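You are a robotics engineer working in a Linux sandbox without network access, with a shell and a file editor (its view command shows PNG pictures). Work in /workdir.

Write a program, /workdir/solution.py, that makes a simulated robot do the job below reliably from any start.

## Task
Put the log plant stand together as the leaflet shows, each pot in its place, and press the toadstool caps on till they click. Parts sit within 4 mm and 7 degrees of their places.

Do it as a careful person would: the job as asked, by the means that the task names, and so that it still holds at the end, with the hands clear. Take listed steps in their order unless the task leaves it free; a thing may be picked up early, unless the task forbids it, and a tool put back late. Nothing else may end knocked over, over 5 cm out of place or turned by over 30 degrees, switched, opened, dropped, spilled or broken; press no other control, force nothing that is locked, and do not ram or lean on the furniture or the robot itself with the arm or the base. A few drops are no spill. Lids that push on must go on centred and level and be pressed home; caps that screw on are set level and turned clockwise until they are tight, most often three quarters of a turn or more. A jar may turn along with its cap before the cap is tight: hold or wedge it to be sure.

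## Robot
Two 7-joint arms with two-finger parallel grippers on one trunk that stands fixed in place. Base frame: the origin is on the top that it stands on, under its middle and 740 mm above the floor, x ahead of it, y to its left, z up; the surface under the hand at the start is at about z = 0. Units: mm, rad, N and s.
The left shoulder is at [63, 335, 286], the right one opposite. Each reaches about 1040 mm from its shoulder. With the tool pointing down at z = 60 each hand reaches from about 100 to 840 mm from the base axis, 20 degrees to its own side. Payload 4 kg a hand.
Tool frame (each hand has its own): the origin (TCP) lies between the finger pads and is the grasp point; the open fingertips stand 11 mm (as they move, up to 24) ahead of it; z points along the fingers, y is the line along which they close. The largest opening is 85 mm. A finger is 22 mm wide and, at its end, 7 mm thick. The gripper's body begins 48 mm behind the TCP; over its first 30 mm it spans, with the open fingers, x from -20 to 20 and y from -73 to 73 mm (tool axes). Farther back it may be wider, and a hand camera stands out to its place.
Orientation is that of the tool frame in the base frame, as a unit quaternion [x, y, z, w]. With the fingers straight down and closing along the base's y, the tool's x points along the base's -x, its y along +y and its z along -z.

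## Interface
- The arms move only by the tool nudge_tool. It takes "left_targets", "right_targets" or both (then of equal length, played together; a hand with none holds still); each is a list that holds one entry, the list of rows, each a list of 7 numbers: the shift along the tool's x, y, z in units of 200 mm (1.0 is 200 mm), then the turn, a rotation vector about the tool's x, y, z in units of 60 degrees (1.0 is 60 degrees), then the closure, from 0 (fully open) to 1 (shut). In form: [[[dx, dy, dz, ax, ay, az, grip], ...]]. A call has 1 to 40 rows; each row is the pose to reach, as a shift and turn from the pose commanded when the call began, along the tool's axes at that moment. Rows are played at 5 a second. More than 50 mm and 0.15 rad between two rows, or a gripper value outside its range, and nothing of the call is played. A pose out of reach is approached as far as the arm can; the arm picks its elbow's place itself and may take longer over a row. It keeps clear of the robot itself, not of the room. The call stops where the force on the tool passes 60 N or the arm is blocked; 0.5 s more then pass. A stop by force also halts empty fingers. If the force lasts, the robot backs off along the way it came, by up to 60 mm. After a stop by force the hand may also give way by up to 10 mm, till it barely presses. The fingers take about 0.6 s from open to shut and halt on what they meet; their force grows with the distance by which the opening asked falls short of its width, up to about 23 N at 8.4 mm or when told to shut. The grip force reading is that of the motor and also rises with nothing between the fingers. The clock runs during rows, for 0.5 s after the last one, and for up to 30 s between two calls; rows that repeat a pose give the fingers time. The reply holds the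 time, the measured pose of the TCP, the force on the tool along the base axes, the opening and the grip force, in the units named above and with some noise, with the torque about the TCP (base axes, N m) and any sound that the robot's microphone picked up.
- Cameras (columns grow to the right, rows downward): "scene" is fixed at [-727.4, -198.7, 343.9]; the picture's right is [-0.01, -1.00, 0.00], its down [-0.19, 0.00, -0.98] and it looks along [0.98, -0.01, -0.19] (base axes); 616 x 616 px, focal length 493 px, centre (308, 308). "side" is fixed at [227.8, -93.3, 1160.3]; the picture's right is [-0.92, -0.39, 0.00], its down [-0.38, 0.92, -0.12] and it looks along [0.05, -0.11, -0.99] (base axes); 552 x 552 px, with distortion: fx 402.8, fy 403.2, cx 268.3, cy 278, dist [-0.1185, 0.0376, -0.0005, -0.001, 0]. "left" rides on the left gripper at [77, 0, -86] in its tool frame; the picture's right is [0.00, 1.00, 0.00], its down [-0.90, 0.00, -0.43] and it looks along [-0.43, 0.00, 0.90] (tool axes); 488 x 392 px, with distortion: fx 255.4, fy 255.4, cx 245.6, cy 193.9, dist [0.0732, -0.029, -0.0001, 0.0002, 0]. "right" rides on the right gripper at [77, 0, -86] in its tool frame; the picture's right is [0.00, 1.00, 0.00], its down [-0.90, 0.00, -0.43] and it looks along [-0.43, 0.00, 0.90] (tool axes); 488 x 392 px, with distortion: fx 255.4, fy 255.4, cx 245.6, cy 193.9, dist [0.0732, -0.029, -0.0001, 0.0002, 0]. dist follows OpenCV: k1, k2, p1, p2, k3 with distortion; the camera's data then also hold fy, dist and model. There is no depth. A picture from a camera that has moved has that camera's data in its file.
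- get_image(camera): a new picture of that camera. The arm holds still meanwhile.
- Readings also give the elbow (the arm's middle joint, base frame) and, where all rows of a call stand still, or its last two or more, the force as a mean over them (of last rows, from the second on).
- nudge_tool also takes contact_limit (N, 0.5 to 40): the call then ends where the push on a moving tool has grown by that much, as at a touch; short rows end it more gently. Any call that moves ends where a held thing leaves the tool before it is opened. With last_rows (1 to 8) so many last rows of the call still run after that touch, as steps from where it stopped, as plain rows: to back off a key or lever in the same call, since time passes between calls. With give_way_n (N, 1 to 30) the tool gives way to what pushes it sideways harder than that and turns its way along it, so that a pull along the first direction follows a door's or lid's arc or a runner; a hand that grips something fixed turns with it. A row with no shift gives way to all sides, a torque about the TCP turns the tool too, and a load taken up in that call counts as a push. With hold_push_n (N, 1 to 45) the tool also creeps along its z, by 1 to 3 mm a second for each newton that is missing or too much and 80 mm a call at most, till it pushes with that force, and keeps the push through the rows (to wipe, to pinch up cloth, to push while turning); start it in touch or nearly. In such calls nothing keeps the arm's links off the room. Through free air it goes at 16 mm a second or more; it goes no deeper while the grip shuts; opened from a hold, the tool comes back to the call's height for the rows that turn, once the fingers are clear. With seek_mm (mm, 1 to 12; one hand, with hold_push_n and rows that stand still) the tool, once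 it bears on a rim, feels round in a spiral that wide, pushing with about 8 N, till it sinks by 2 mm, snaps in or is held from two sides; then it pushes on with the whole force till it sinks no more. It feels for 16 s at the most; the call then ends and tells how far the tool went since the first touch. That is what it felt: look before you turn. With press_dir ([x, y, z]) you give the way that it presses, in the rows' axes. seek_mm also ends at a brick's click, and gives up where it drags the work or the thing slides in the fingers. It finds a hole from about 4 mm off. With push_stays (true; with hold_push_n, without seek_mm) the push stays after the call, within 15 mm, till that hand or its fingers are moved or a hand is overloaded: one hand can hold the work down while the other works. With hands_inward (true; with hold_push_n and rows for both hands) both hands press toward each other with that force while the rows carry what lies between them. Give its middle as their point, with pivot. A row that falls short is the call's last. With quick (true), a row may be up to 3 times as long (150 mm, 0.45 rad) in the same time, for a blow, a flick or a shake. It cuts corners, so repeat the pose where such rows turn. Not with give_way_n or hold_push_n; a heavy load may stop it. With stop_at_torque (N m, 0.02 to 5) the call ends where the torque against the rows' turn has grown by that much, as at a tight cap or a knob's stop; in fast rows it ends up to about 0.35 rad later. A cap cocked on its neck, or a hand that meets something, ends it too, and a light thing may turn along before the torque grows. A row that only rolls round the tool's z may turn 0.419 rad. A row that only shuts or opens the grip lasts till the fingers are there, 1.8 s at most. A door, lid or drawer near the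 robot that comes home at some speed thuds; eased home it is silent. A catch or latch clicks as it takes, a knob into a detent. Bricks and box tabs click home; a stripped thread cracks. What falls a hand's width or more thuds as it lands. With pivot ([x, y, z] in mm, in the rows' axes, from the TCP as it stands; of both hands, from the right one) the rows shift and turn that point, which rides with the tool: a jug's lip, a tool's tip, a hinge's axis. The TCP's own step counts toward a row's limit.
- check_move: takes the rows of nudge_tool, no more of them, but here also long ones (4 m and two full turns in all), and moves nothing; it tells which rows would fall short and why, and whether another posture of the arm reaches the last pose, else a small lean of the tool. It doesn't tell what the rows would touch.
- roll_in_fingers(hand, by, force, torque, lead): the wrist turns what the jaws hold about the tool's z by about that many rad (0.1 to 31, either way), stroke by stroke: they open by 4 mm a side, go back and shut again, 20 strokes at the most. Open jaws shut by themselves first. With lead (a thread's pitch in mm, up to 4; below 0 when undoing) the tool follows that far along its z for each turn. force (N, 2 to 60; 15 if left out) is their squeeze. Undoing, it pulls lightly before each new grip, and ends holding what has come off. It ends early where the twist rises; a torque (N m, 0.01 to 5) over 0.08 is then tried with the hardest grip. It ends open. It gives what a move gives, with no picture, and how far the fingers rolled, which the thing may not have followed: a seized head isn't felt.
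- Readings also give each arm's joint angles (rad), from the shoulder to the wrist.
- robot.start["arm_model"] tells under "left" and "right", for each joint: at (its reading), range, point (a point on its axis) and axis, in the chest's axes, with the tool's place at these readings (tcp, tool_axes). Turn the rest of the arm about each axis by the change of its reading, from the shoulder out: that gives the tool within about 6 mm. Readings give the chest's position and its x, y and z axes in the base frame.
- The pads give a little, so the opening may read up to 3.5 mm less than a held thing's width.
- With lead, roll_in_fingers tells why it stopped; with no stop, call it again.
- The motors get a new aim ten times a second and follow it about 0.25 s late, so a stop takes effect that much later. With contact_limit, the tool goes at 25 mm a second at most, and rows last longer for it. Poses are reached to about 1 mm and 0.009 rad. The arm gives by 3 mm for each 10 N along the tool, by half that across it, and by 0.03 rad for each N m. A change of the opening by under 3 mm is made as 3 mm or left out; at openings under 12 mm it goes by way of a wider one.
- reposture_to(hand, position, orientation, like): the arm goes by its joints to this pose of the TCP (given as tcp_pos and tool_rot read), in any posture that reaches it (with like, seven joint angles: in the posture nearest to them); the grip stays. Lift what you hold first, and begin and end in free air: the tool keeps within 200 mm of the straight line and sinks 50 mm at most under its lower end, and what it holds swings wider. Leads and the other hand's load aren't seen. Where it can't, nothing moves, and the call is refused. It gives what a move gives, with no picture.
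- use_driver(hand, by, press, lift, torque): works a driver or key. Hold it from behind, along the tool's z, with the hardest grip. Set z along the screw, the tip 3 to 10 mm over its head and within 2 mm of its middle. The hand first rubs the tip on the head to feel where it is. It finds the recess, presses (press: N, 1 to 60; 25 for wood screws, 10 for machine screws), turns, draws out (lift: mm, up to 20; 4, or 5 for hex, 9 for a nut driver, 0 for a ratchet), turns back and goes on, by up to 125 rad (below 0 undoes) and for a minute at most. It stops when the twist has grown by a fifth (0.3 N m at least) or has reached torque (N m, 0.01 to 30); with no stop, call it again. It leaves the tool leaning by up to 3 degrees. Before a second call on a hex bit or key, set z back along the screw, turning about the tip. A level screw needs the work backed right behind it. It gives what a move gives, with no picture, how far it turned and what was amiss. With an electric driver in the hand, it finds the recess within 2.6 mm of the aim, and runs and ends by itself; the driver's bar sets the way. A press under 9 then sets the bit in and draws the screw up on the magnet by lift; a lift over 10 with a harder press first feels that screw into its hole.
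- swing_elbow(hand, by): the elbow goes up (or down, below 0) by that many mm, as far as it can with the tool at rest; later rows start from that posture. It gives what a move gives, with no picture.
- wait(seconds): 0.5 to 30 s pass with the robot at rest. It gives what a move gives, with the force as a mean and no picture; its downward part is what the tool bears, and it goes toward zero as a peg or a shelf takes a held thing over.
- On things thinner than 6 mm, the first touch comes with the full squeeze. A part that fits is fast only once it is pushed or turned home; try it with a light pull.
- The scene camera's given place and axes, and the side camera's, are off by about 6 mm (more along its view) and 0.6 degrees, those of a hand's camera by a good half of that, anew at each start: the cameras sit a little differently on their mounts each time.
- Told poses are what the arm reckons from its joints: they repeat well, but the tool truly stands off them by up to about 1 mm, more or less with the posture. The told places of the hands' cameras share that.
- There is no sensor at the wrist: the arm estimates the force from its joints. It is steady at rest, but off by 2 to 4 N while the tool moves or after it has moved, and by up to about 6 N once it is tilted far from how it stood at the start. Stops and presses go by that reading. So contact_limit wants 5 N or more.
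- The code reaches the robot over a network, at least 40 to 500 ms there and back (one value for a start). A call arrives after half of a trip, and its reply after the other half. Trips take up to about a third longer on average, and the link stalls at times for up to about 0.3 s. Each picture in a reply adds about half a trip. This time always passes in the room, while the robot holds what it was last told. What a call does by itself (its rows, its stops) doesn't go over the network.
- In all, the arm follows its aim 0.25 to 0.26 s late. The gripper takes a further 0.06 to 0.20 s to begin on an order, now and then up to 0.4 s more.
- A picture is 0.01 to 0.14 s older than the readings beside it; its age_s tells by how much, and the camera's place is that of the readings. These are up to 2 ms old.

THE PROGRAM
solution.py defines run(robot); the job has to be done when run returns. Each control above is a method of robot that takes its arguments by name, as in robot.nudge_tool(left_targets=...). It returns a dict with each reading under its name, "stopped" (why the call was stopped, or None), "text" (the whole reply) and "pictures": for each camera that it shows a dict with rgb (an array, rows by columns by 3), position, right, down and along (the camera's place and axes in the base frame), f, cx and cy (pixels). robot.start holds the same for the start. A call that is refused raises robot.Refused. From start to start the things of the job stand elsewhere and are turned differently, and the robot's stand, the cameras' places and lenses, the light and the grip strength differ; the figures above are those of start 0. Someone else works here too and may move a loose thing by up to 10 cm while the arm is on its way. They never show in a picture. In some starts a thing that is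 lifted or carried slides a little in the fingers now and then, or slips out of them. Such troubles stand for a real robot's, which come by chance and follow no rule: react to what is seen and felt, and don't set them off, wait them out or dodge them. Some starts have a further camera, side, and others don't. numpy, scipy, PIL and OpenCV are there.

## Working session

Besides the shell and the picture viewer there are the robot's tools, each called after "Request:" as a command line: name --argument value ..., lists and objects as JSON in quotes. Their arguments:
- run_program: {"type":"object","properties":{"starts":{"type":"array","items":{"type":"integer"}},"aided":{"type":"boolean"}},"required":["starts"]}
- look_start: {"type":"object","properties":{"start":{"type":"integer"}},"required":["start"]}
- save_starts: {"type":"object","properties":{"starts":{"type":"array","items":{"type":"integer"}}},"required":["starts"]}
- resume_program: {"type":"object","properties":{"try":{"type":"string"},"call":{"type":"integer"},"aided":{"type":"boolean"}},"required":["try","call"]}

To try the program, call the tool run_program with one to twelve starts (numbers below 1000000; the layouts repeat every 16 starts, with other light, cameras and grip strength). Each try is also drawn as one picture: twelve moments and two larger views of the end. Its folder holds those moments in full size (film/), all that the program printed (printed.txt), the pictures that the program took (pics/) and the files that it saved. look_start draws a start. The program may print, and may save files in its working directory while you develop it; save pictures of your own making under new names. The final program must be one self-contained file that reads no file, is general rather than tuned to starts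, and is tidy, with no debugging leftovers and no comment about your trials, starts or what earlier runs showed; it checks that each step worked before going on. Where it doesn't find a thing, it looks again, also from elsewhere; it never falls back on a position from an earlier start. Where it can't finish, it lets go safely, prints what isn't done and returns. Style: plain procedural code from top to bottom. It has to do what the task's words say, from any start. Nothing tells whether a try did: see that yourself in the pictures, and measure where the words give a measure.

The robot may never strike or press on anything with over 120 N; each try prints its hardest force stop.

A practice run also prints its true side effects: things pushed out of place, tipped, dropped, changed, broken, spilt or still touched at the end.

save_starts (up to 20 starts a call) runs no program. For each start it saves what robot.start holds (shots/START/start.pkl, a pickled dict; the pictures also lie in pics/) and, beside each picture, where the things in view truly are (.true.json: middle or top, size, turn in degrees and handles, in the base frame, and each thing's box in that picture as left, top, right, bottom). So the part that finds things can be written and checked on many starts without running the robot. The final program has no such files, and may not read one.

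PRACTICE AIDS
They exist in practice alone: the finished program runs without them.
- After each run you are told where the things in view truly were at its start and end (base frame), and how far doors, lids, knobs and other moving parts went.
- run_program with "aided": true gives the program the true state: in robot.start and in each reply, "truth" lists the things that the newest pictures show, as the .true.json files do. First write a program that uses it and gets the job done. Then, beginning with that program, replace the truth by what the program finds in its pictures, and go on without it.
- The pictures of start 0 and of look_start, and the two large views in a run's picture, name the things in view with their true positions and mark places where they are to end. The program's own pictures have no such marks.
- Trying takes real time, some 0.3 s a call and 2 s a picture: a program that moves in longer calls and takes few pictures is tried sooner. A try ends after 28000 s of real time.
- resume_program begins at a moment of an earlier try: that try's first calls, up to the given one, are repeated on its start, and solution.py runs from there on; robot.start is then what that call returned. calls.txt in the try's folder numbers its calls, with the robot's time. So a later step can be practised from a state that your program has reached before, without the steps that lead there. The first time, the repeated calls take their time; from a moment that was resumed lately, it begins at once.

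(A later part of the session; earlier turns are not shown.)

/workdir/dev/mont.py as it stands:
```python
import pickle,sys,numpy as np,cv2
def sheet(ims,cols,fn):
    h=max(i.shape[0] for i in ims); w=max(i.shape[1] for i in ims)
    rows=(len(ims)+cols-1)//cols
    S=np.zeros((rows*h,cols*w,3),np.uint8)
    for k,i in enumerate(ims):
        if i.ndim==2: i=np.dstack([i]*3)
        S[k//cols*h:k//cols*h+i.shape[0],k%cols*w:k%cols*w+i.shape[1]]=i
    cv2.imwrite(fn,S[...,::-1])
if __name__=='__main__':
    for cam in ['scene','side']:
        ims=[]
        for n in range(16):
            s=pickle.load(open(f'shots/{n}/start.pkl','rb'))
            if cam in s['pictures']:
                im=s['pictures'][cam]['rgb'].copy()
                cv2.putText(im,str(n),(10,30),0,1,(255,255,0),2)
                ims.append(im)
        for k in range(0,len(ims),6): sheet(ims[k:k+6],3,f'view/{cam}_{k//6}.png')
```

View /workdir/view/scene_0.png

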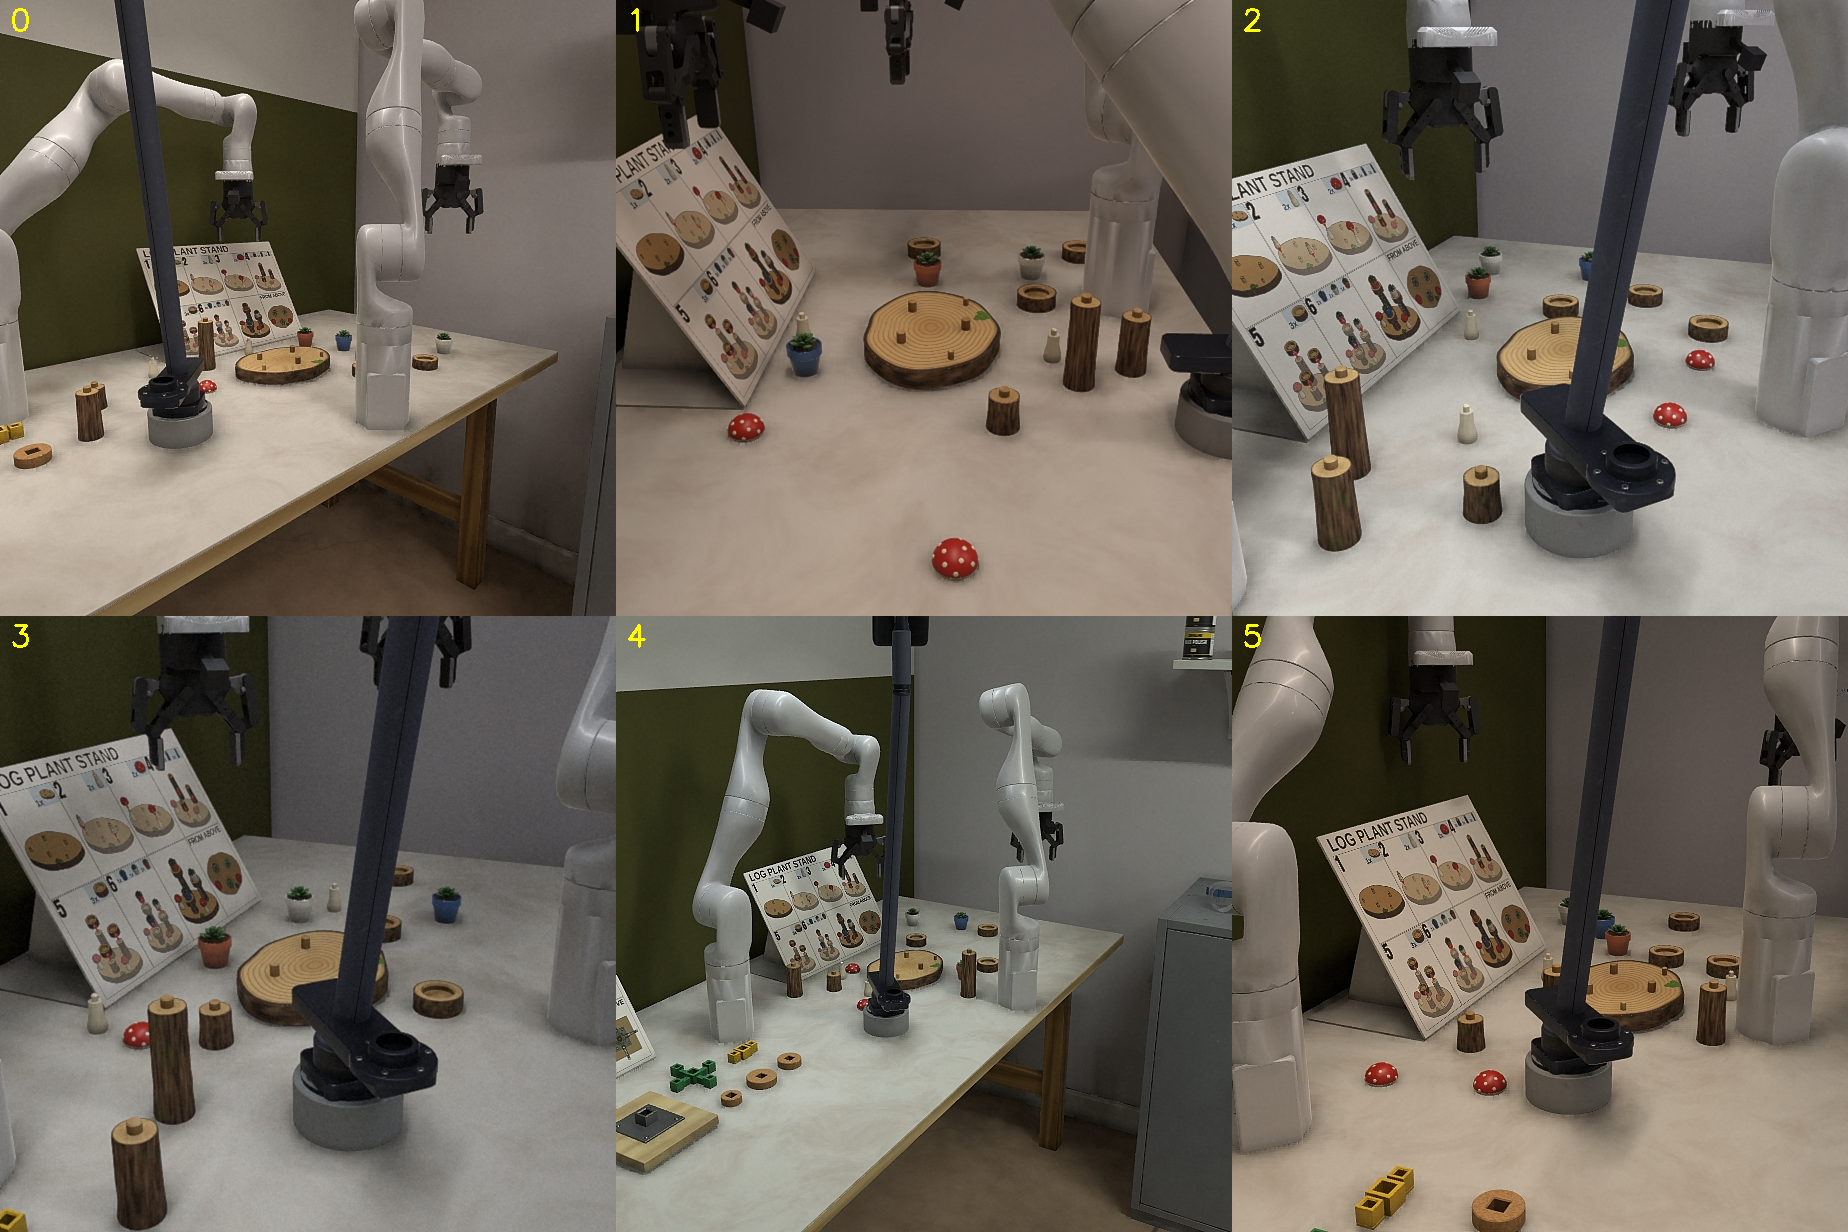

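View /workdir/view/scene_1.png

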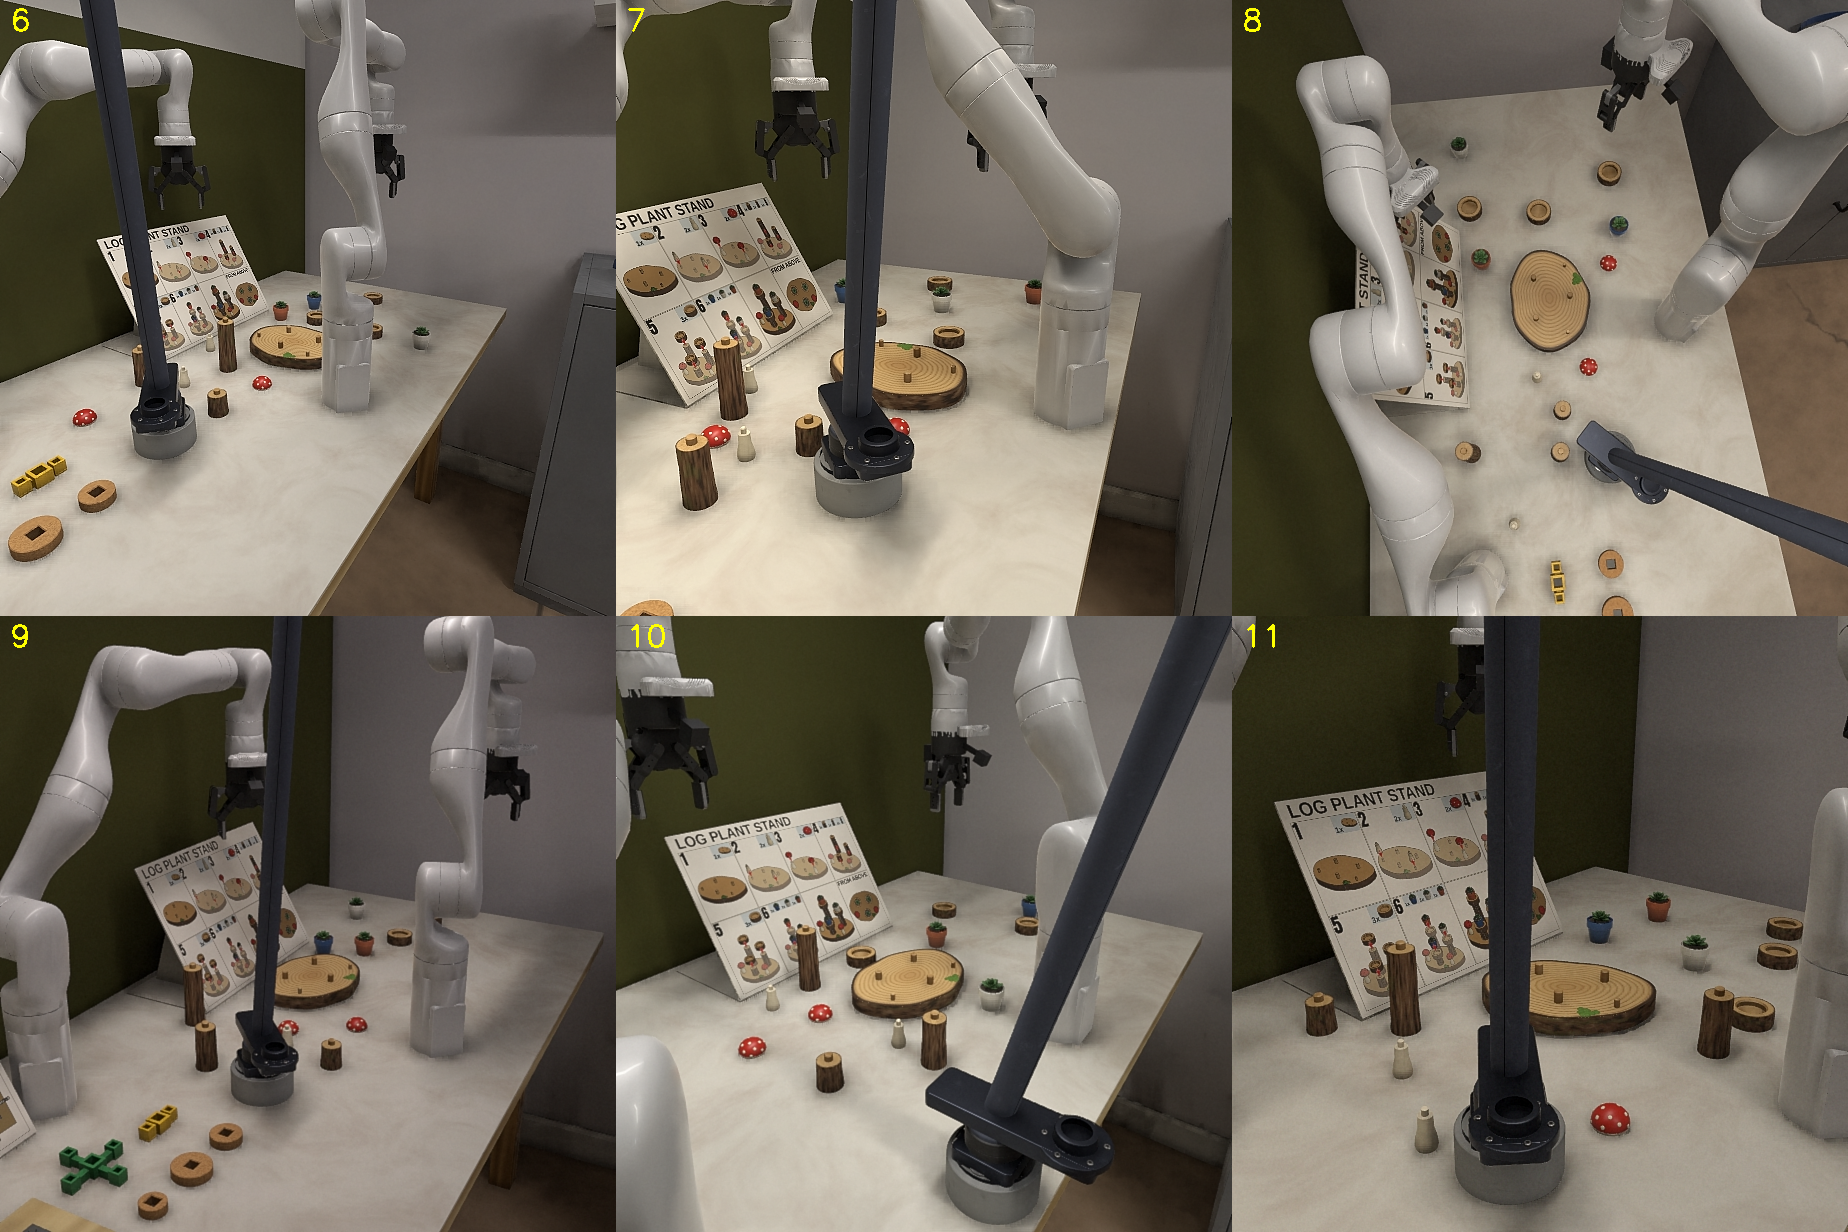

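View /workdir/view/side_0.png

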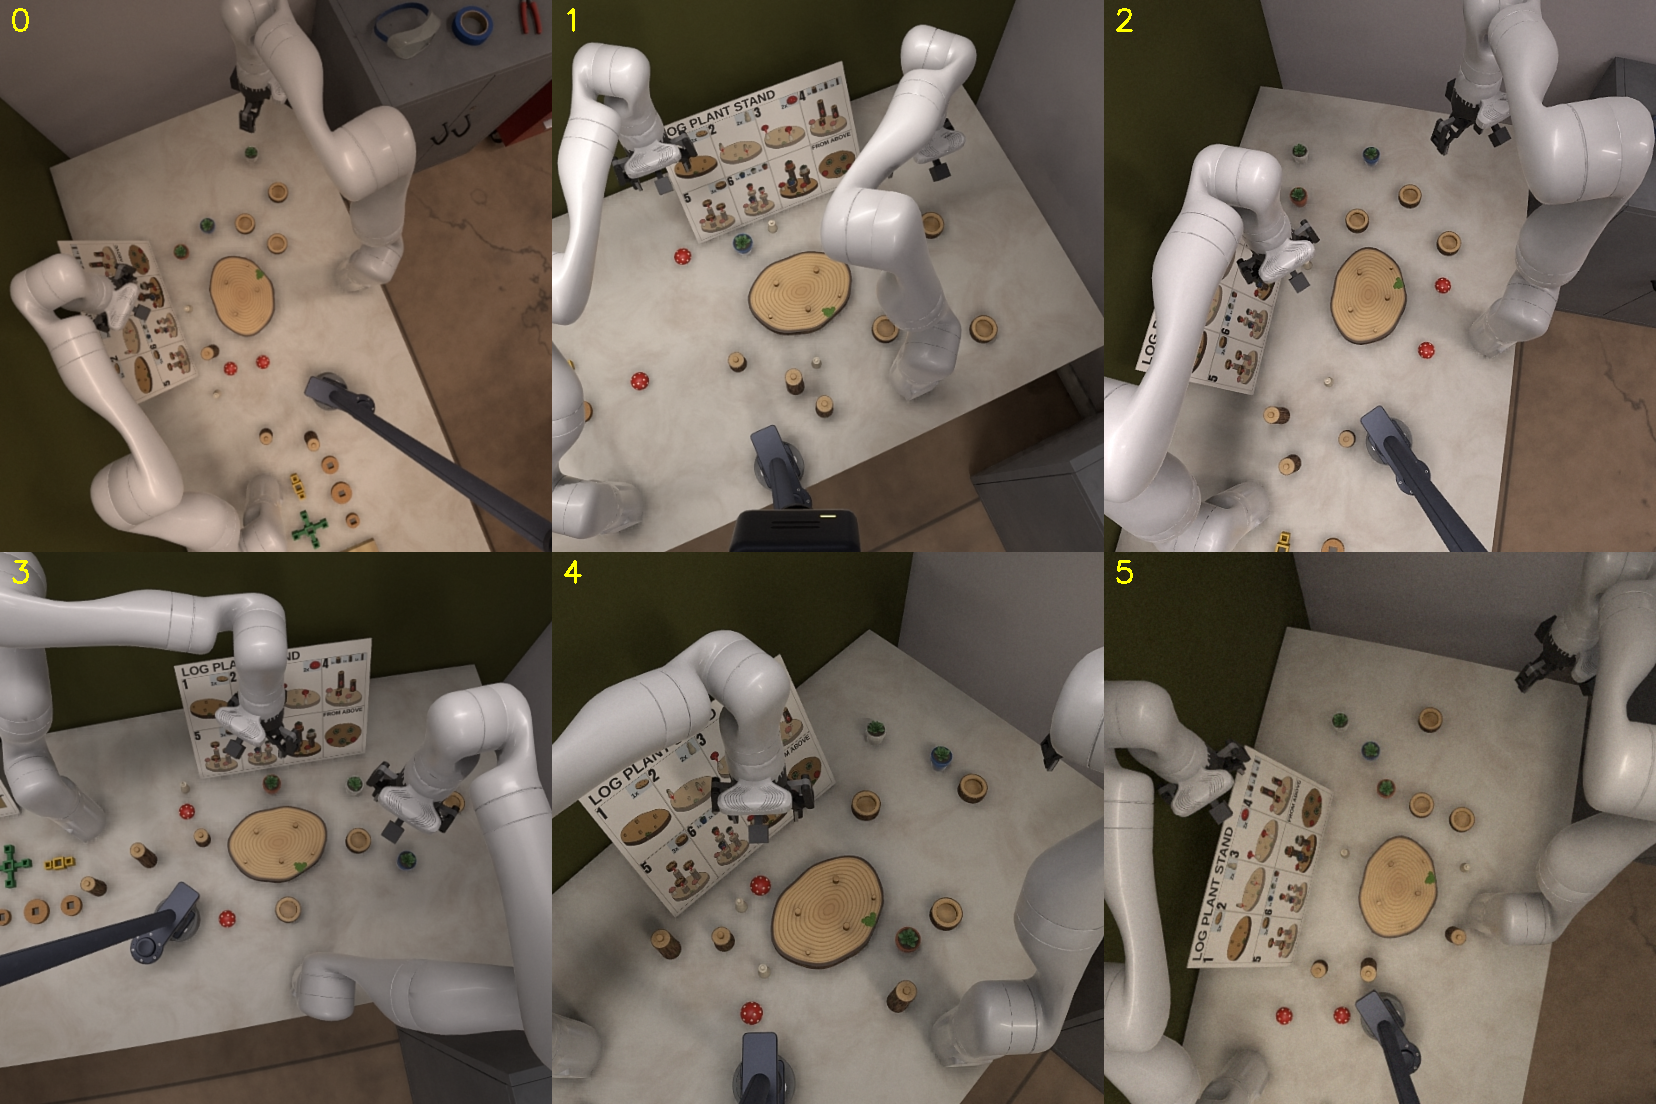

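View /workdir/view/side_1.png

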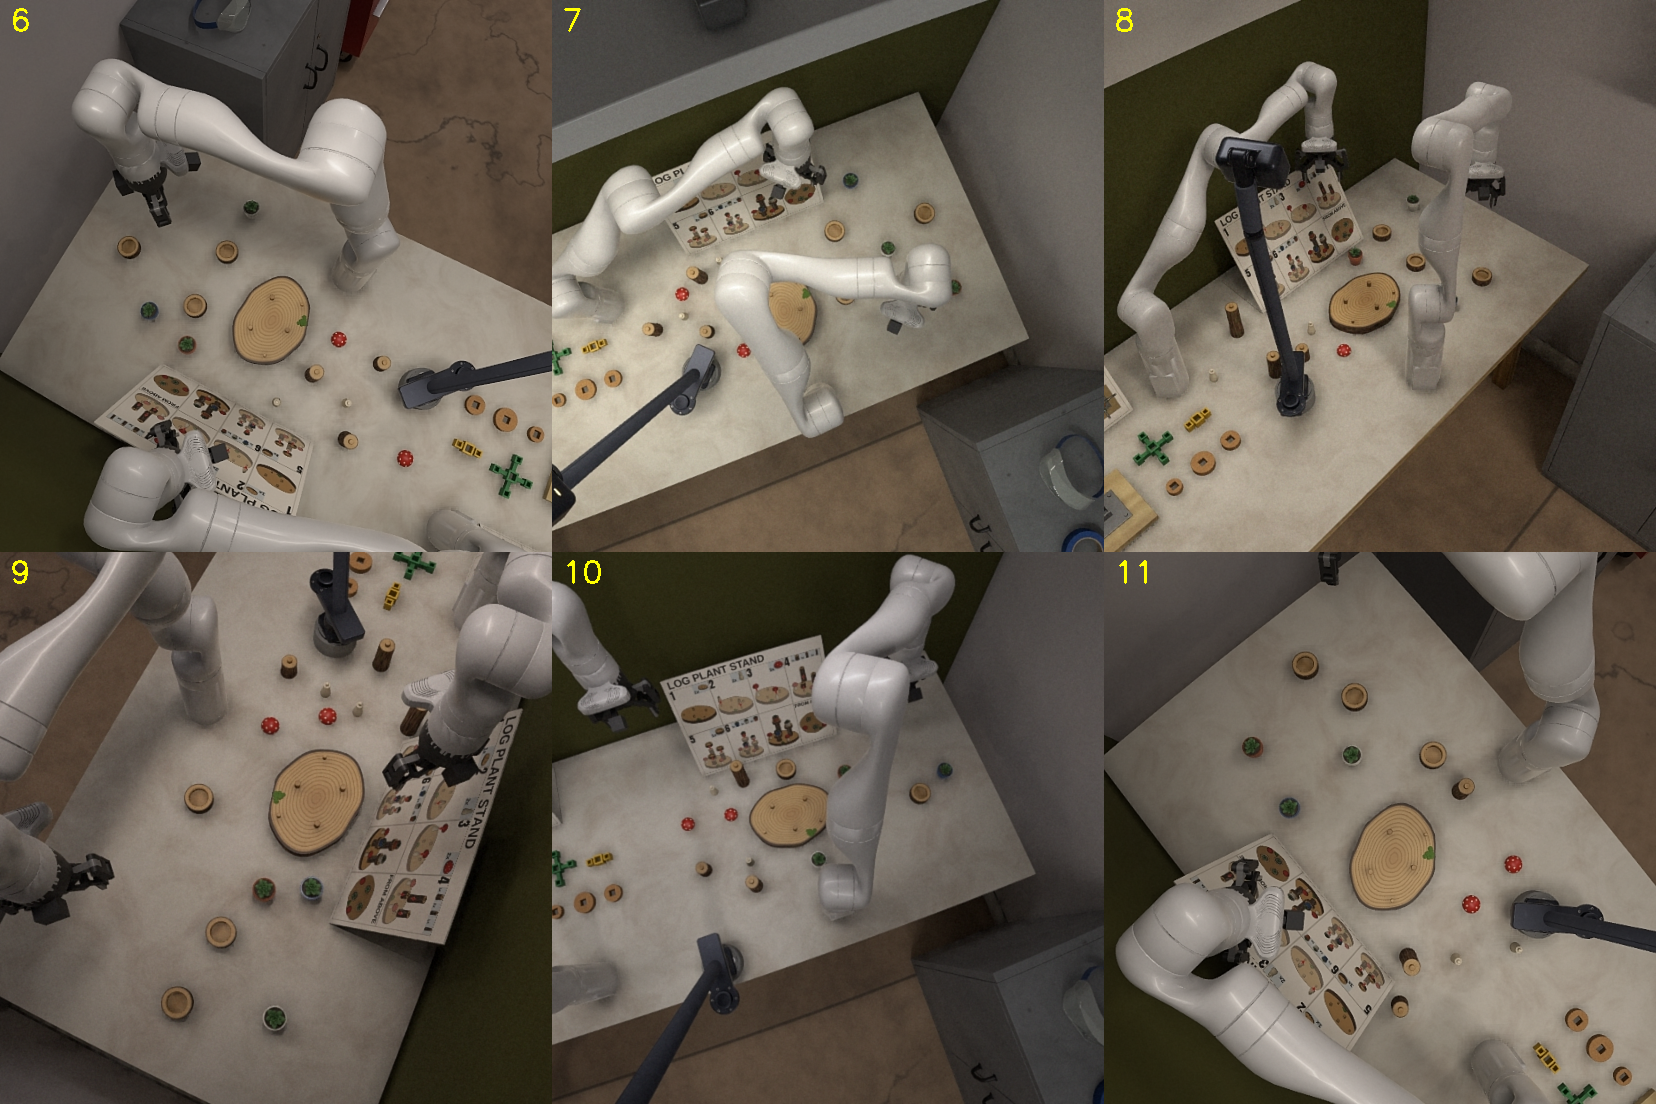

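```bash
cd /workdir; cat > dev/common.py <<'E'
import pickle,json,glob,numpy as np,cv2,sys
sys.path.insert(0,'/workdir/dev'); sys.path.insert(0,'/workdir')
from mont import sheet
def load(n): return pickle.load(open(f'/workdir/shots/{n}/start.pkl','rb'))
def truth(n):
    T={}
    for f in glob.glob(f'/workdir/shots/{n}/pics/*.true.json'):
        for t in json.load(open(f))['things']:
            T[(t['name'],tuple(t['centre']))]=t
    return list(T.values())
def proj(p,P):
    P=np.asarray(P,float); d=P-np.asarray(p['position'])
    x=d@np.asarray(p['right']); y=d@np.asarray(p['down']); z=d@np.asarray(p['along'])
    x=x/z;y=y/z
    if p.get('dist') is not None:
        k1,k2,p1,p2,k3=p['dist']; r2=x*x+y*y; s=1+k1*r2+k2*r2*r2+k3*r2**3
        x,y=x*s+2*p1*x*y+p2*(r2+2*x*x),y*s+p1*(r2+2*y*y)+2*p2*x*y
    return np.stack([p['f']*x+p['cx'],p.get('fy',p['f'])*y+p['cy']],-1)
E
python3 - <<'E'
import sys; sys.path.insert(0,'dev')
from common import *
ims=[]
for n in range(16):
    s=load(n); L=[t for t in truth(n) if 'leaflet' in t['name']][0]
    a=np.radians(L['yaw']); ex=np.array([np.cos(a),np.sin(a),0]); ey=np.array([-np.sin(a),np.cos(a),0])
    c=np.array(L['centre']); c[2]=0
    bot=c-ey*96; top=c+ey*86+[0,0,265]
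    u=np.linspace(-230,230,690); v=np.linspace(1.05,-.05,525)
    P=bot+u[None,:,None]*ex+v[:,None,None]*(top-bot)
    p=s['pictures']['scene' if n not in (8,) else 'side']; uv=proj(p,P).astype(np.float32)
    im=cv2.remap(p['rgb'],uv[...,0],uv[...,1],cv2.INTER_CUBIC); cv2.putText(im,str(n),(10,30),0,1,(255,255,0),2); ims.append(im)
sheet([ims[i] for i in (2,3,5,7,10,11)],3,'view/leaf0.png')
sheet([ims[i] for i in (0,1,12,13,14,15)],3,'view/leaf1.png')
E
```

```text
(no output)
```

View /workdir/view/leaf0.png

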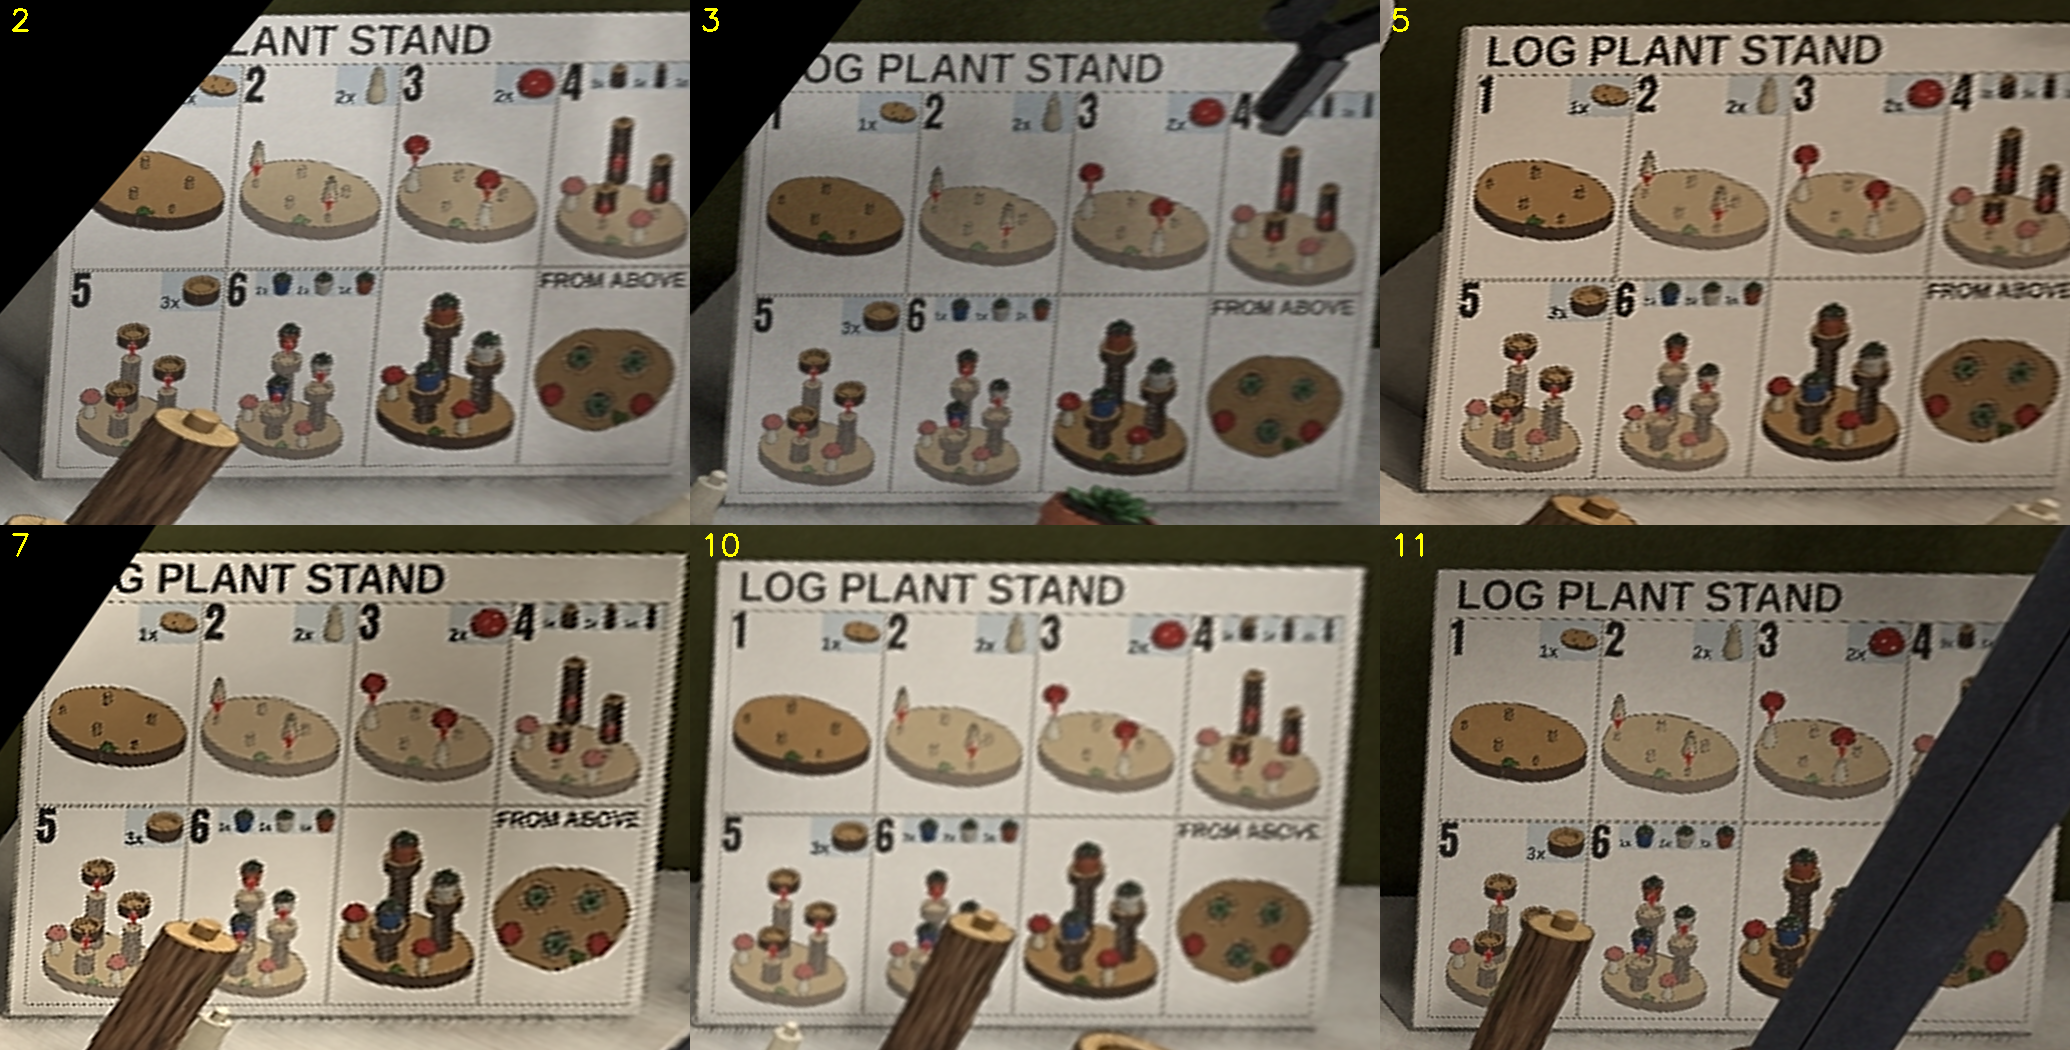

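View /workdir/view/leaf1.png

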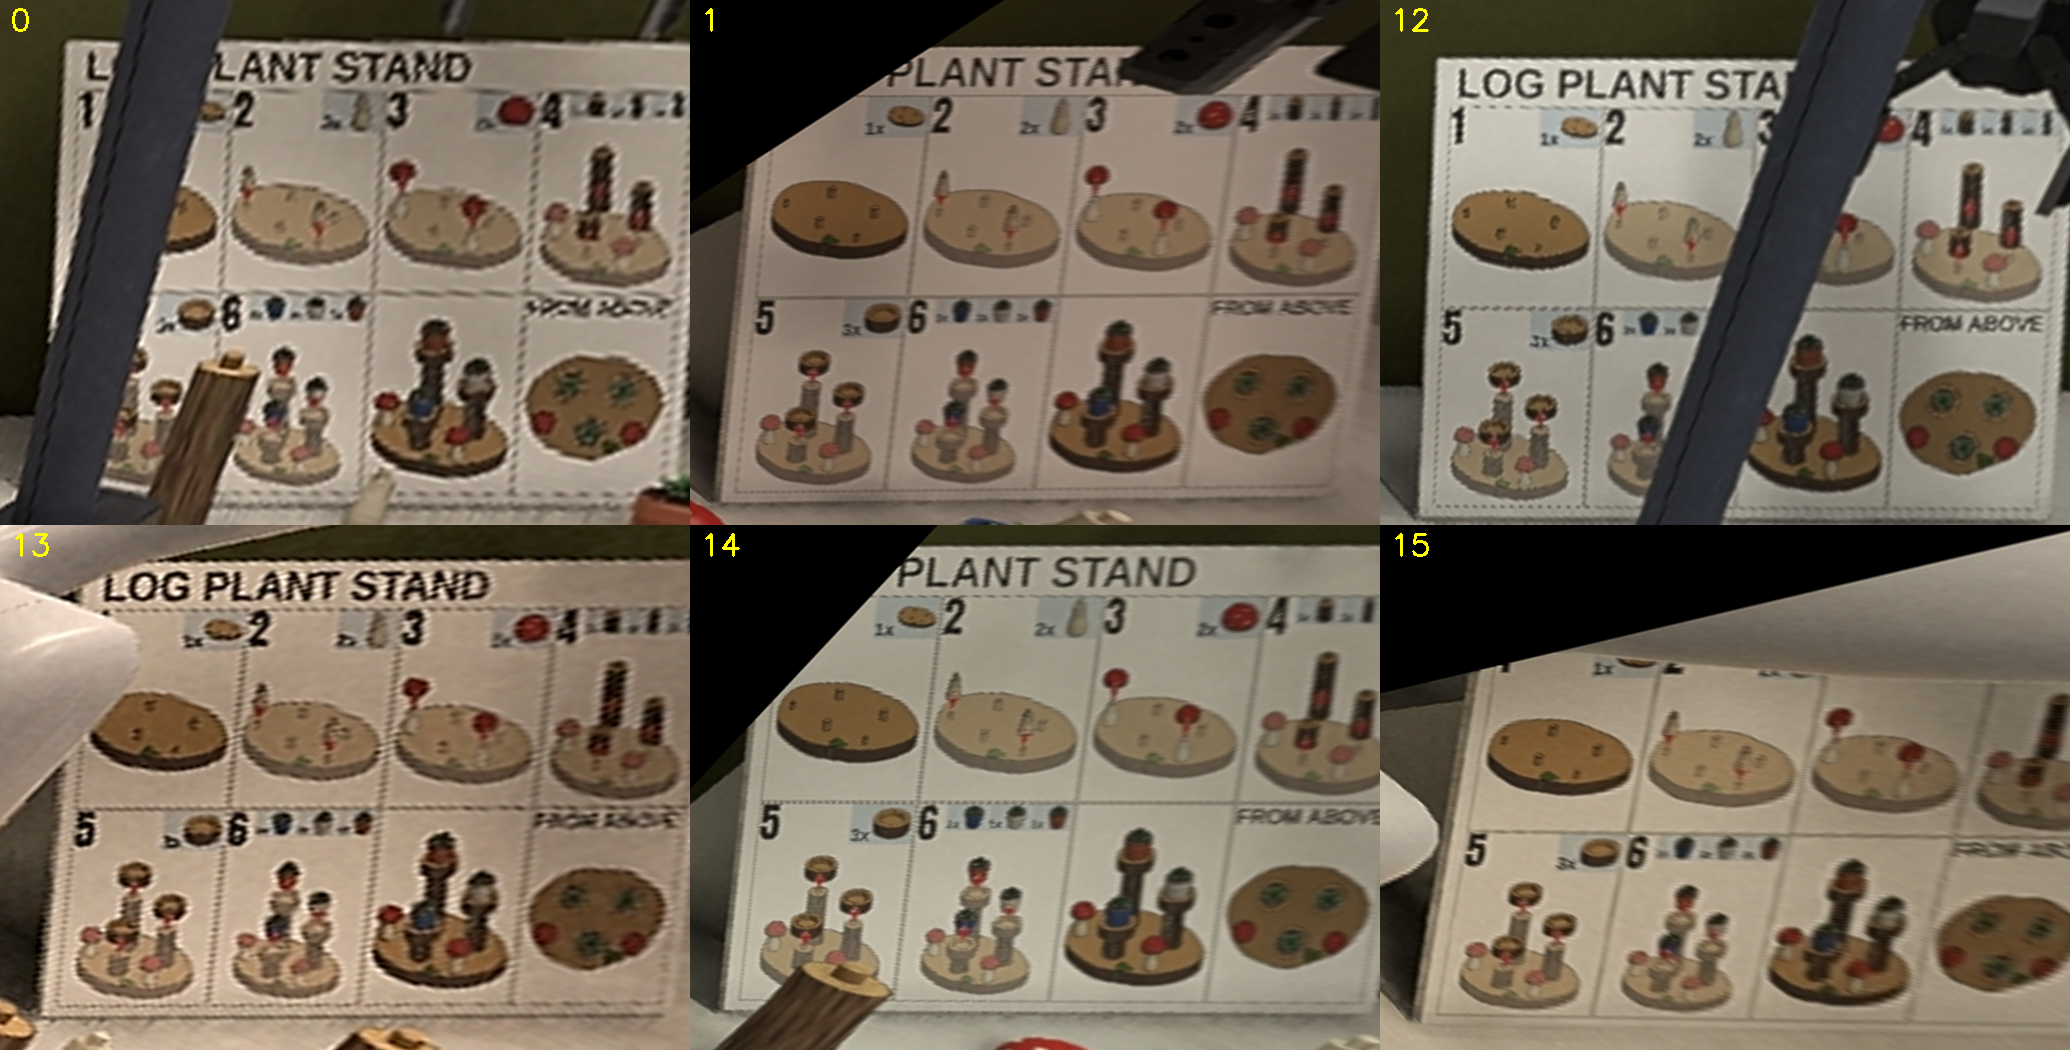

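```bash
cd /workdir
cat > solution.py <<'E'
import numpy as np, pickle, time
from scipy.spatial.transform import Rotation as Rot

def down(yaw,tilt=0):
    return Rot.from_euler('z',yaw).as_matrix()@np.diag([-1.,1,-1])@Rot.from_euler('y',tilt).as_matrix()
S={}
def rows(hand,p,R,g):
    r=S['r']; p0=np.array(r[hand+'_tcp_pos']); R0=Rot.from_quat(r[hand+'_tool_rot']).as_matrix()
    d=R0.T@(np.array(p)-p0); w=Rot.from_matrix(R0.T@R).as_rotvec()
    n=int(max(1,np.ceil(np.linalg.norm(d)/40),np.ceil(np.linalg.norm(w)/.13)))
    return [[*(d*k/n/200),*(w*k/n/np.radians(60)),g] for k in range(1,n+1)]
def go(robot,hand,p,R,g=0):
    rr=[[float(x) for x in a] for a in rows(hand,p,R,g)]
    t=time.time()
    r=robot.nudge_tool(**{hand+'_targets':[rr]}); S['r']=r
    print('go',hand,p,len(rr),'real',round(time.time()-t,2),r['time_s'],r[hand+'_tcp_pos'],r[hand+'_tool_rot'],r['stopped'],list(r['pictures']))
    return r
def run(robot):
    S['r']=robot.start
    print([a for a in dir(robot) if not a.startswith('_')])
    print(robot.start['truth'])
    r=go(robot,'left',[400,250,400],down(0))
    print(r['text']); print(r.keys())
    c=robot.check_move(right_targets=[[[float(x) for x in rows('right',[50,50,60],down(0),0)[-1]]]]); print(c)
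    c=robot.check_move(right_targets=[[[float(x) for x in a] for a in rows('right',[50,50,60],down(0),0)]]); print(c)
    c=robot.check_move(right_targets=[[[float(x) for x in a] for a in rows('right',[328,-155,200],down(0),0)]]); print(c)
    out=[]
    for p,R in [([328,-155,300],down(0)),([328,-155,160],down(0)),([328,-155,100],down(0)),([328,-155,100],down(1.2)),([404,-348,110],down(0)),([404,-348,55],down(0)),([404,-348,110],down(0)),([470,-549,110],down(0)),([470,-549,40],down(0)),([470,-549,110],down(0))]:
        go(robot,'right',p,R)
        t=time.time(); r=robot.get_image(camera='right'); out.append(r); print('pic',round(time.time()-t,2),r['time_s'])
    print(r['text']); print(r.keys())
    pickle.dump(out,open('e1.pkl','wb'))
E
```

```text
(no output)
```

Request:
run_program --starts '[0]' --aided true

```text
start 0: the program crashed; ended at 9 s after 6 calls; force stops 0; side effects: none; picture: runs/002_start0/film.png
truly, at the start (base frame, mm): trunk slab middle [328.0, -155.0, 22.0], turned -45.0 degrees; tall log middle [344.0, 26.0, 60.0], turned -74.0 degrees; log saucer middle [295.0, -330.0, 11.0], turned -110.0 degrees; orange pot middle [537.0, -198.0, 25.0], turned 21.0 degrees; medium log middle [-6.0, 142.0, 42.0], turned 146.0 degrees; log saucer middle [404.0, -348.0, 11.0], turned -45.0 degrees; white pot middle [470.0, -549.0, 25.0], turned 44.0 degrees; short log middle [113.0, 184.0, 25.0], turned -134.0 degrees; log saucer middle [352.0, -474.0, 11.0], turned -14.0 degrees; blue pot middle [499.0, -297.0, 25.0], turned -47.0 degrees; toadstool stalk middle [285.0, 131.0, 22.0], turned 140.0 degrees; toadstool stalk middle [456.0, -57.0, 22.0], turned 43.0 degrees; toadstool cap middle [278.0, 52.0, 10.0], turned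 56.0 degrees; toadstool cap middle [201.0, -1.0, 10.0], turned -153.0 degrees; plant stand leaflet middle [570.0, 23.0, 133.0], turned -45.0 degrees
truly, at the end (base frame, mm): trunk slab middle [328.0, -155.0, 22.0], turned -45.0 degrees; tall log middle [344.0, 26.0, 60.0], turned -74.0 degrees; log saucer middle [295.0, -330.0, 11.0], turned -110.0 degrees; orange pot middle [537.0, -198.0, 25.0], turned 21.0 degrees; medium log middle [-6.0, 142.0, 42.0], turned 146.0 degrees; log saucer middle [404.0, -348.0, 11.0], turned -45.0 degrees; white pot middle [470.0, -549.0, 25.0], turned 44.0 degrees; short log middle [113.0, 184.0, 25.0], turned -134.0 degrees; log saucer middle [352.0, -474.0, 11.0], turned -14.0 degrees; blue pot middle [499.0, -297.0, 25.0], turned -47.0 degrees; toadstool stalk middle [285.0, 131.0, 22.0], turned 140.0 degrees; toadstool stalk middle [456.0, -57.0, 22.0], turned 43.0 degrees; toadstool cap middle [278.0, 52.0, 10.0], turned 56.0 degrees; toadstool cap middle [201.0, -1.0, 10.0], turned -153.0 degrees; plant stand leaflet middle [570.0, 23.0, 133.0], turned -45.0 degrees
0, 'tilt': 0, 'foot_top_z': [0.0, 119.0]}, {'name': 'log saucer', 'centre': [295.0, -330.0, 11.0], 'size': [58.0, 58.0, 22.0], 'yaw': -110.0, 'tilt': 0, 'foot_top_z': [0.0, 22.0]}, {'name': 'orange pot', 'centre': [537.0, -198.0, 25.0], 'size': [44.0, 44.0, 50.0], 'yaw': 21.0, 'tilt': 0, 'foot_top_z': [0.0, 50.0]}, {'name': 'medium log', 'centre': [-6.0, 142.0, 42.0], 'size': [37.0, 35.0, 84.0], 'yaw': 146.0, 'tilt': 0, 'foot_top_z': [0.0, 84.0]}, {'name': 'log saucer', 'centre': [404.0, -348.0, 11.0], 'size': [58.0, 58.0, 22.0], 'yaw': -45.0, 'tilt': 0, 'foot_top_z': [0.0, 22.0]}, {'name': 'white pot', 'centre': [470.0, -549.0, 25.0], 'size': [44.0, 44.0,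 50.0], 'yaw': 44.0, 'tilt': 0, 'foot_top_z': [0.0, 50.0]}, {'name': 'short log', 'centre': [113.0, 184.0, 25.0], 'size': [37.0, 35.0, 49.0], 'yaw': -134.0, 'tilt': 0, 'foot_top_z': [0.0, 49.0]}, {'name': 'log saucer', 'centre': [352.0, -474.0, 11.0], 'size': [58.0, 58.0, 22.0], 'yaw': -14.0, 'tilt': 0, 'foot_top_z': [0.0, 22.0]}, {'name': 'blue pot', 'centre': [499.0, -297.0, 25.0], 'size': [44.0, 44.0, 50.0], 'yaw': -47.0, 'tilt': 0, 'foot_top_z': [0.0, 50.0]}, {'name': 'toadstool stalk', 'centre': [285.0, 131.0, 22.0], 'size': [22.0, 21.0, 44.0], 'yaw': 140.0, 'tilt': 0, 'foot_top_z': [0.0, 44.0]}, {'name': 'toadstool stalk', 'centre': [456.0, -57.0, 22.0], 'size': [22.0, 21.0, 44.0], 'yaw': 43.0, 'tilt': 0, 'foot_top_z': [0.0, 44.0]}, {'name': 'toadstool cap', 'centre': [278.0, 52.0, 10.0], 'size': [39.0, 37.0, 20.0], 'yaw': 56.0, 'tilt': 0, 'foot_top_z': [0.0, 20.0]}, {'name': 'toadstool cap', 'centre': [201.0, -1.0, 10.0], 'size': [39.0, 37.0, 20.0], 'yaw': -153.0, 'tilt': 0, 'foot_top_z': [0.0, 20.0]}, {'name': 'plant stand leaflet', 'centre': [570.0, 23.0, 133.0], 'size': [420.0, 193.0, 265.0], 'yaw': -45.0, 'tilt': 0, 'foot_top_z': [0.0, 265.0]}], 'pictures': {}}
go right [328, -155, 300] 10 real 1.97 8.8 [328.1, -154.8, 300.1] [-0.001, 1.0, -0.002, 0.003] None []
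Traceback (most recent call last):
  File "solution.py", line 30, in run
    t=time.time(); r=robot.get_image(camera='right'); out.append(r); print('pic',round(time.time()-t,2),r['time_s'])
                                                                                                        ~^^^^^^^^^^
KeyError: 'time_s'
```

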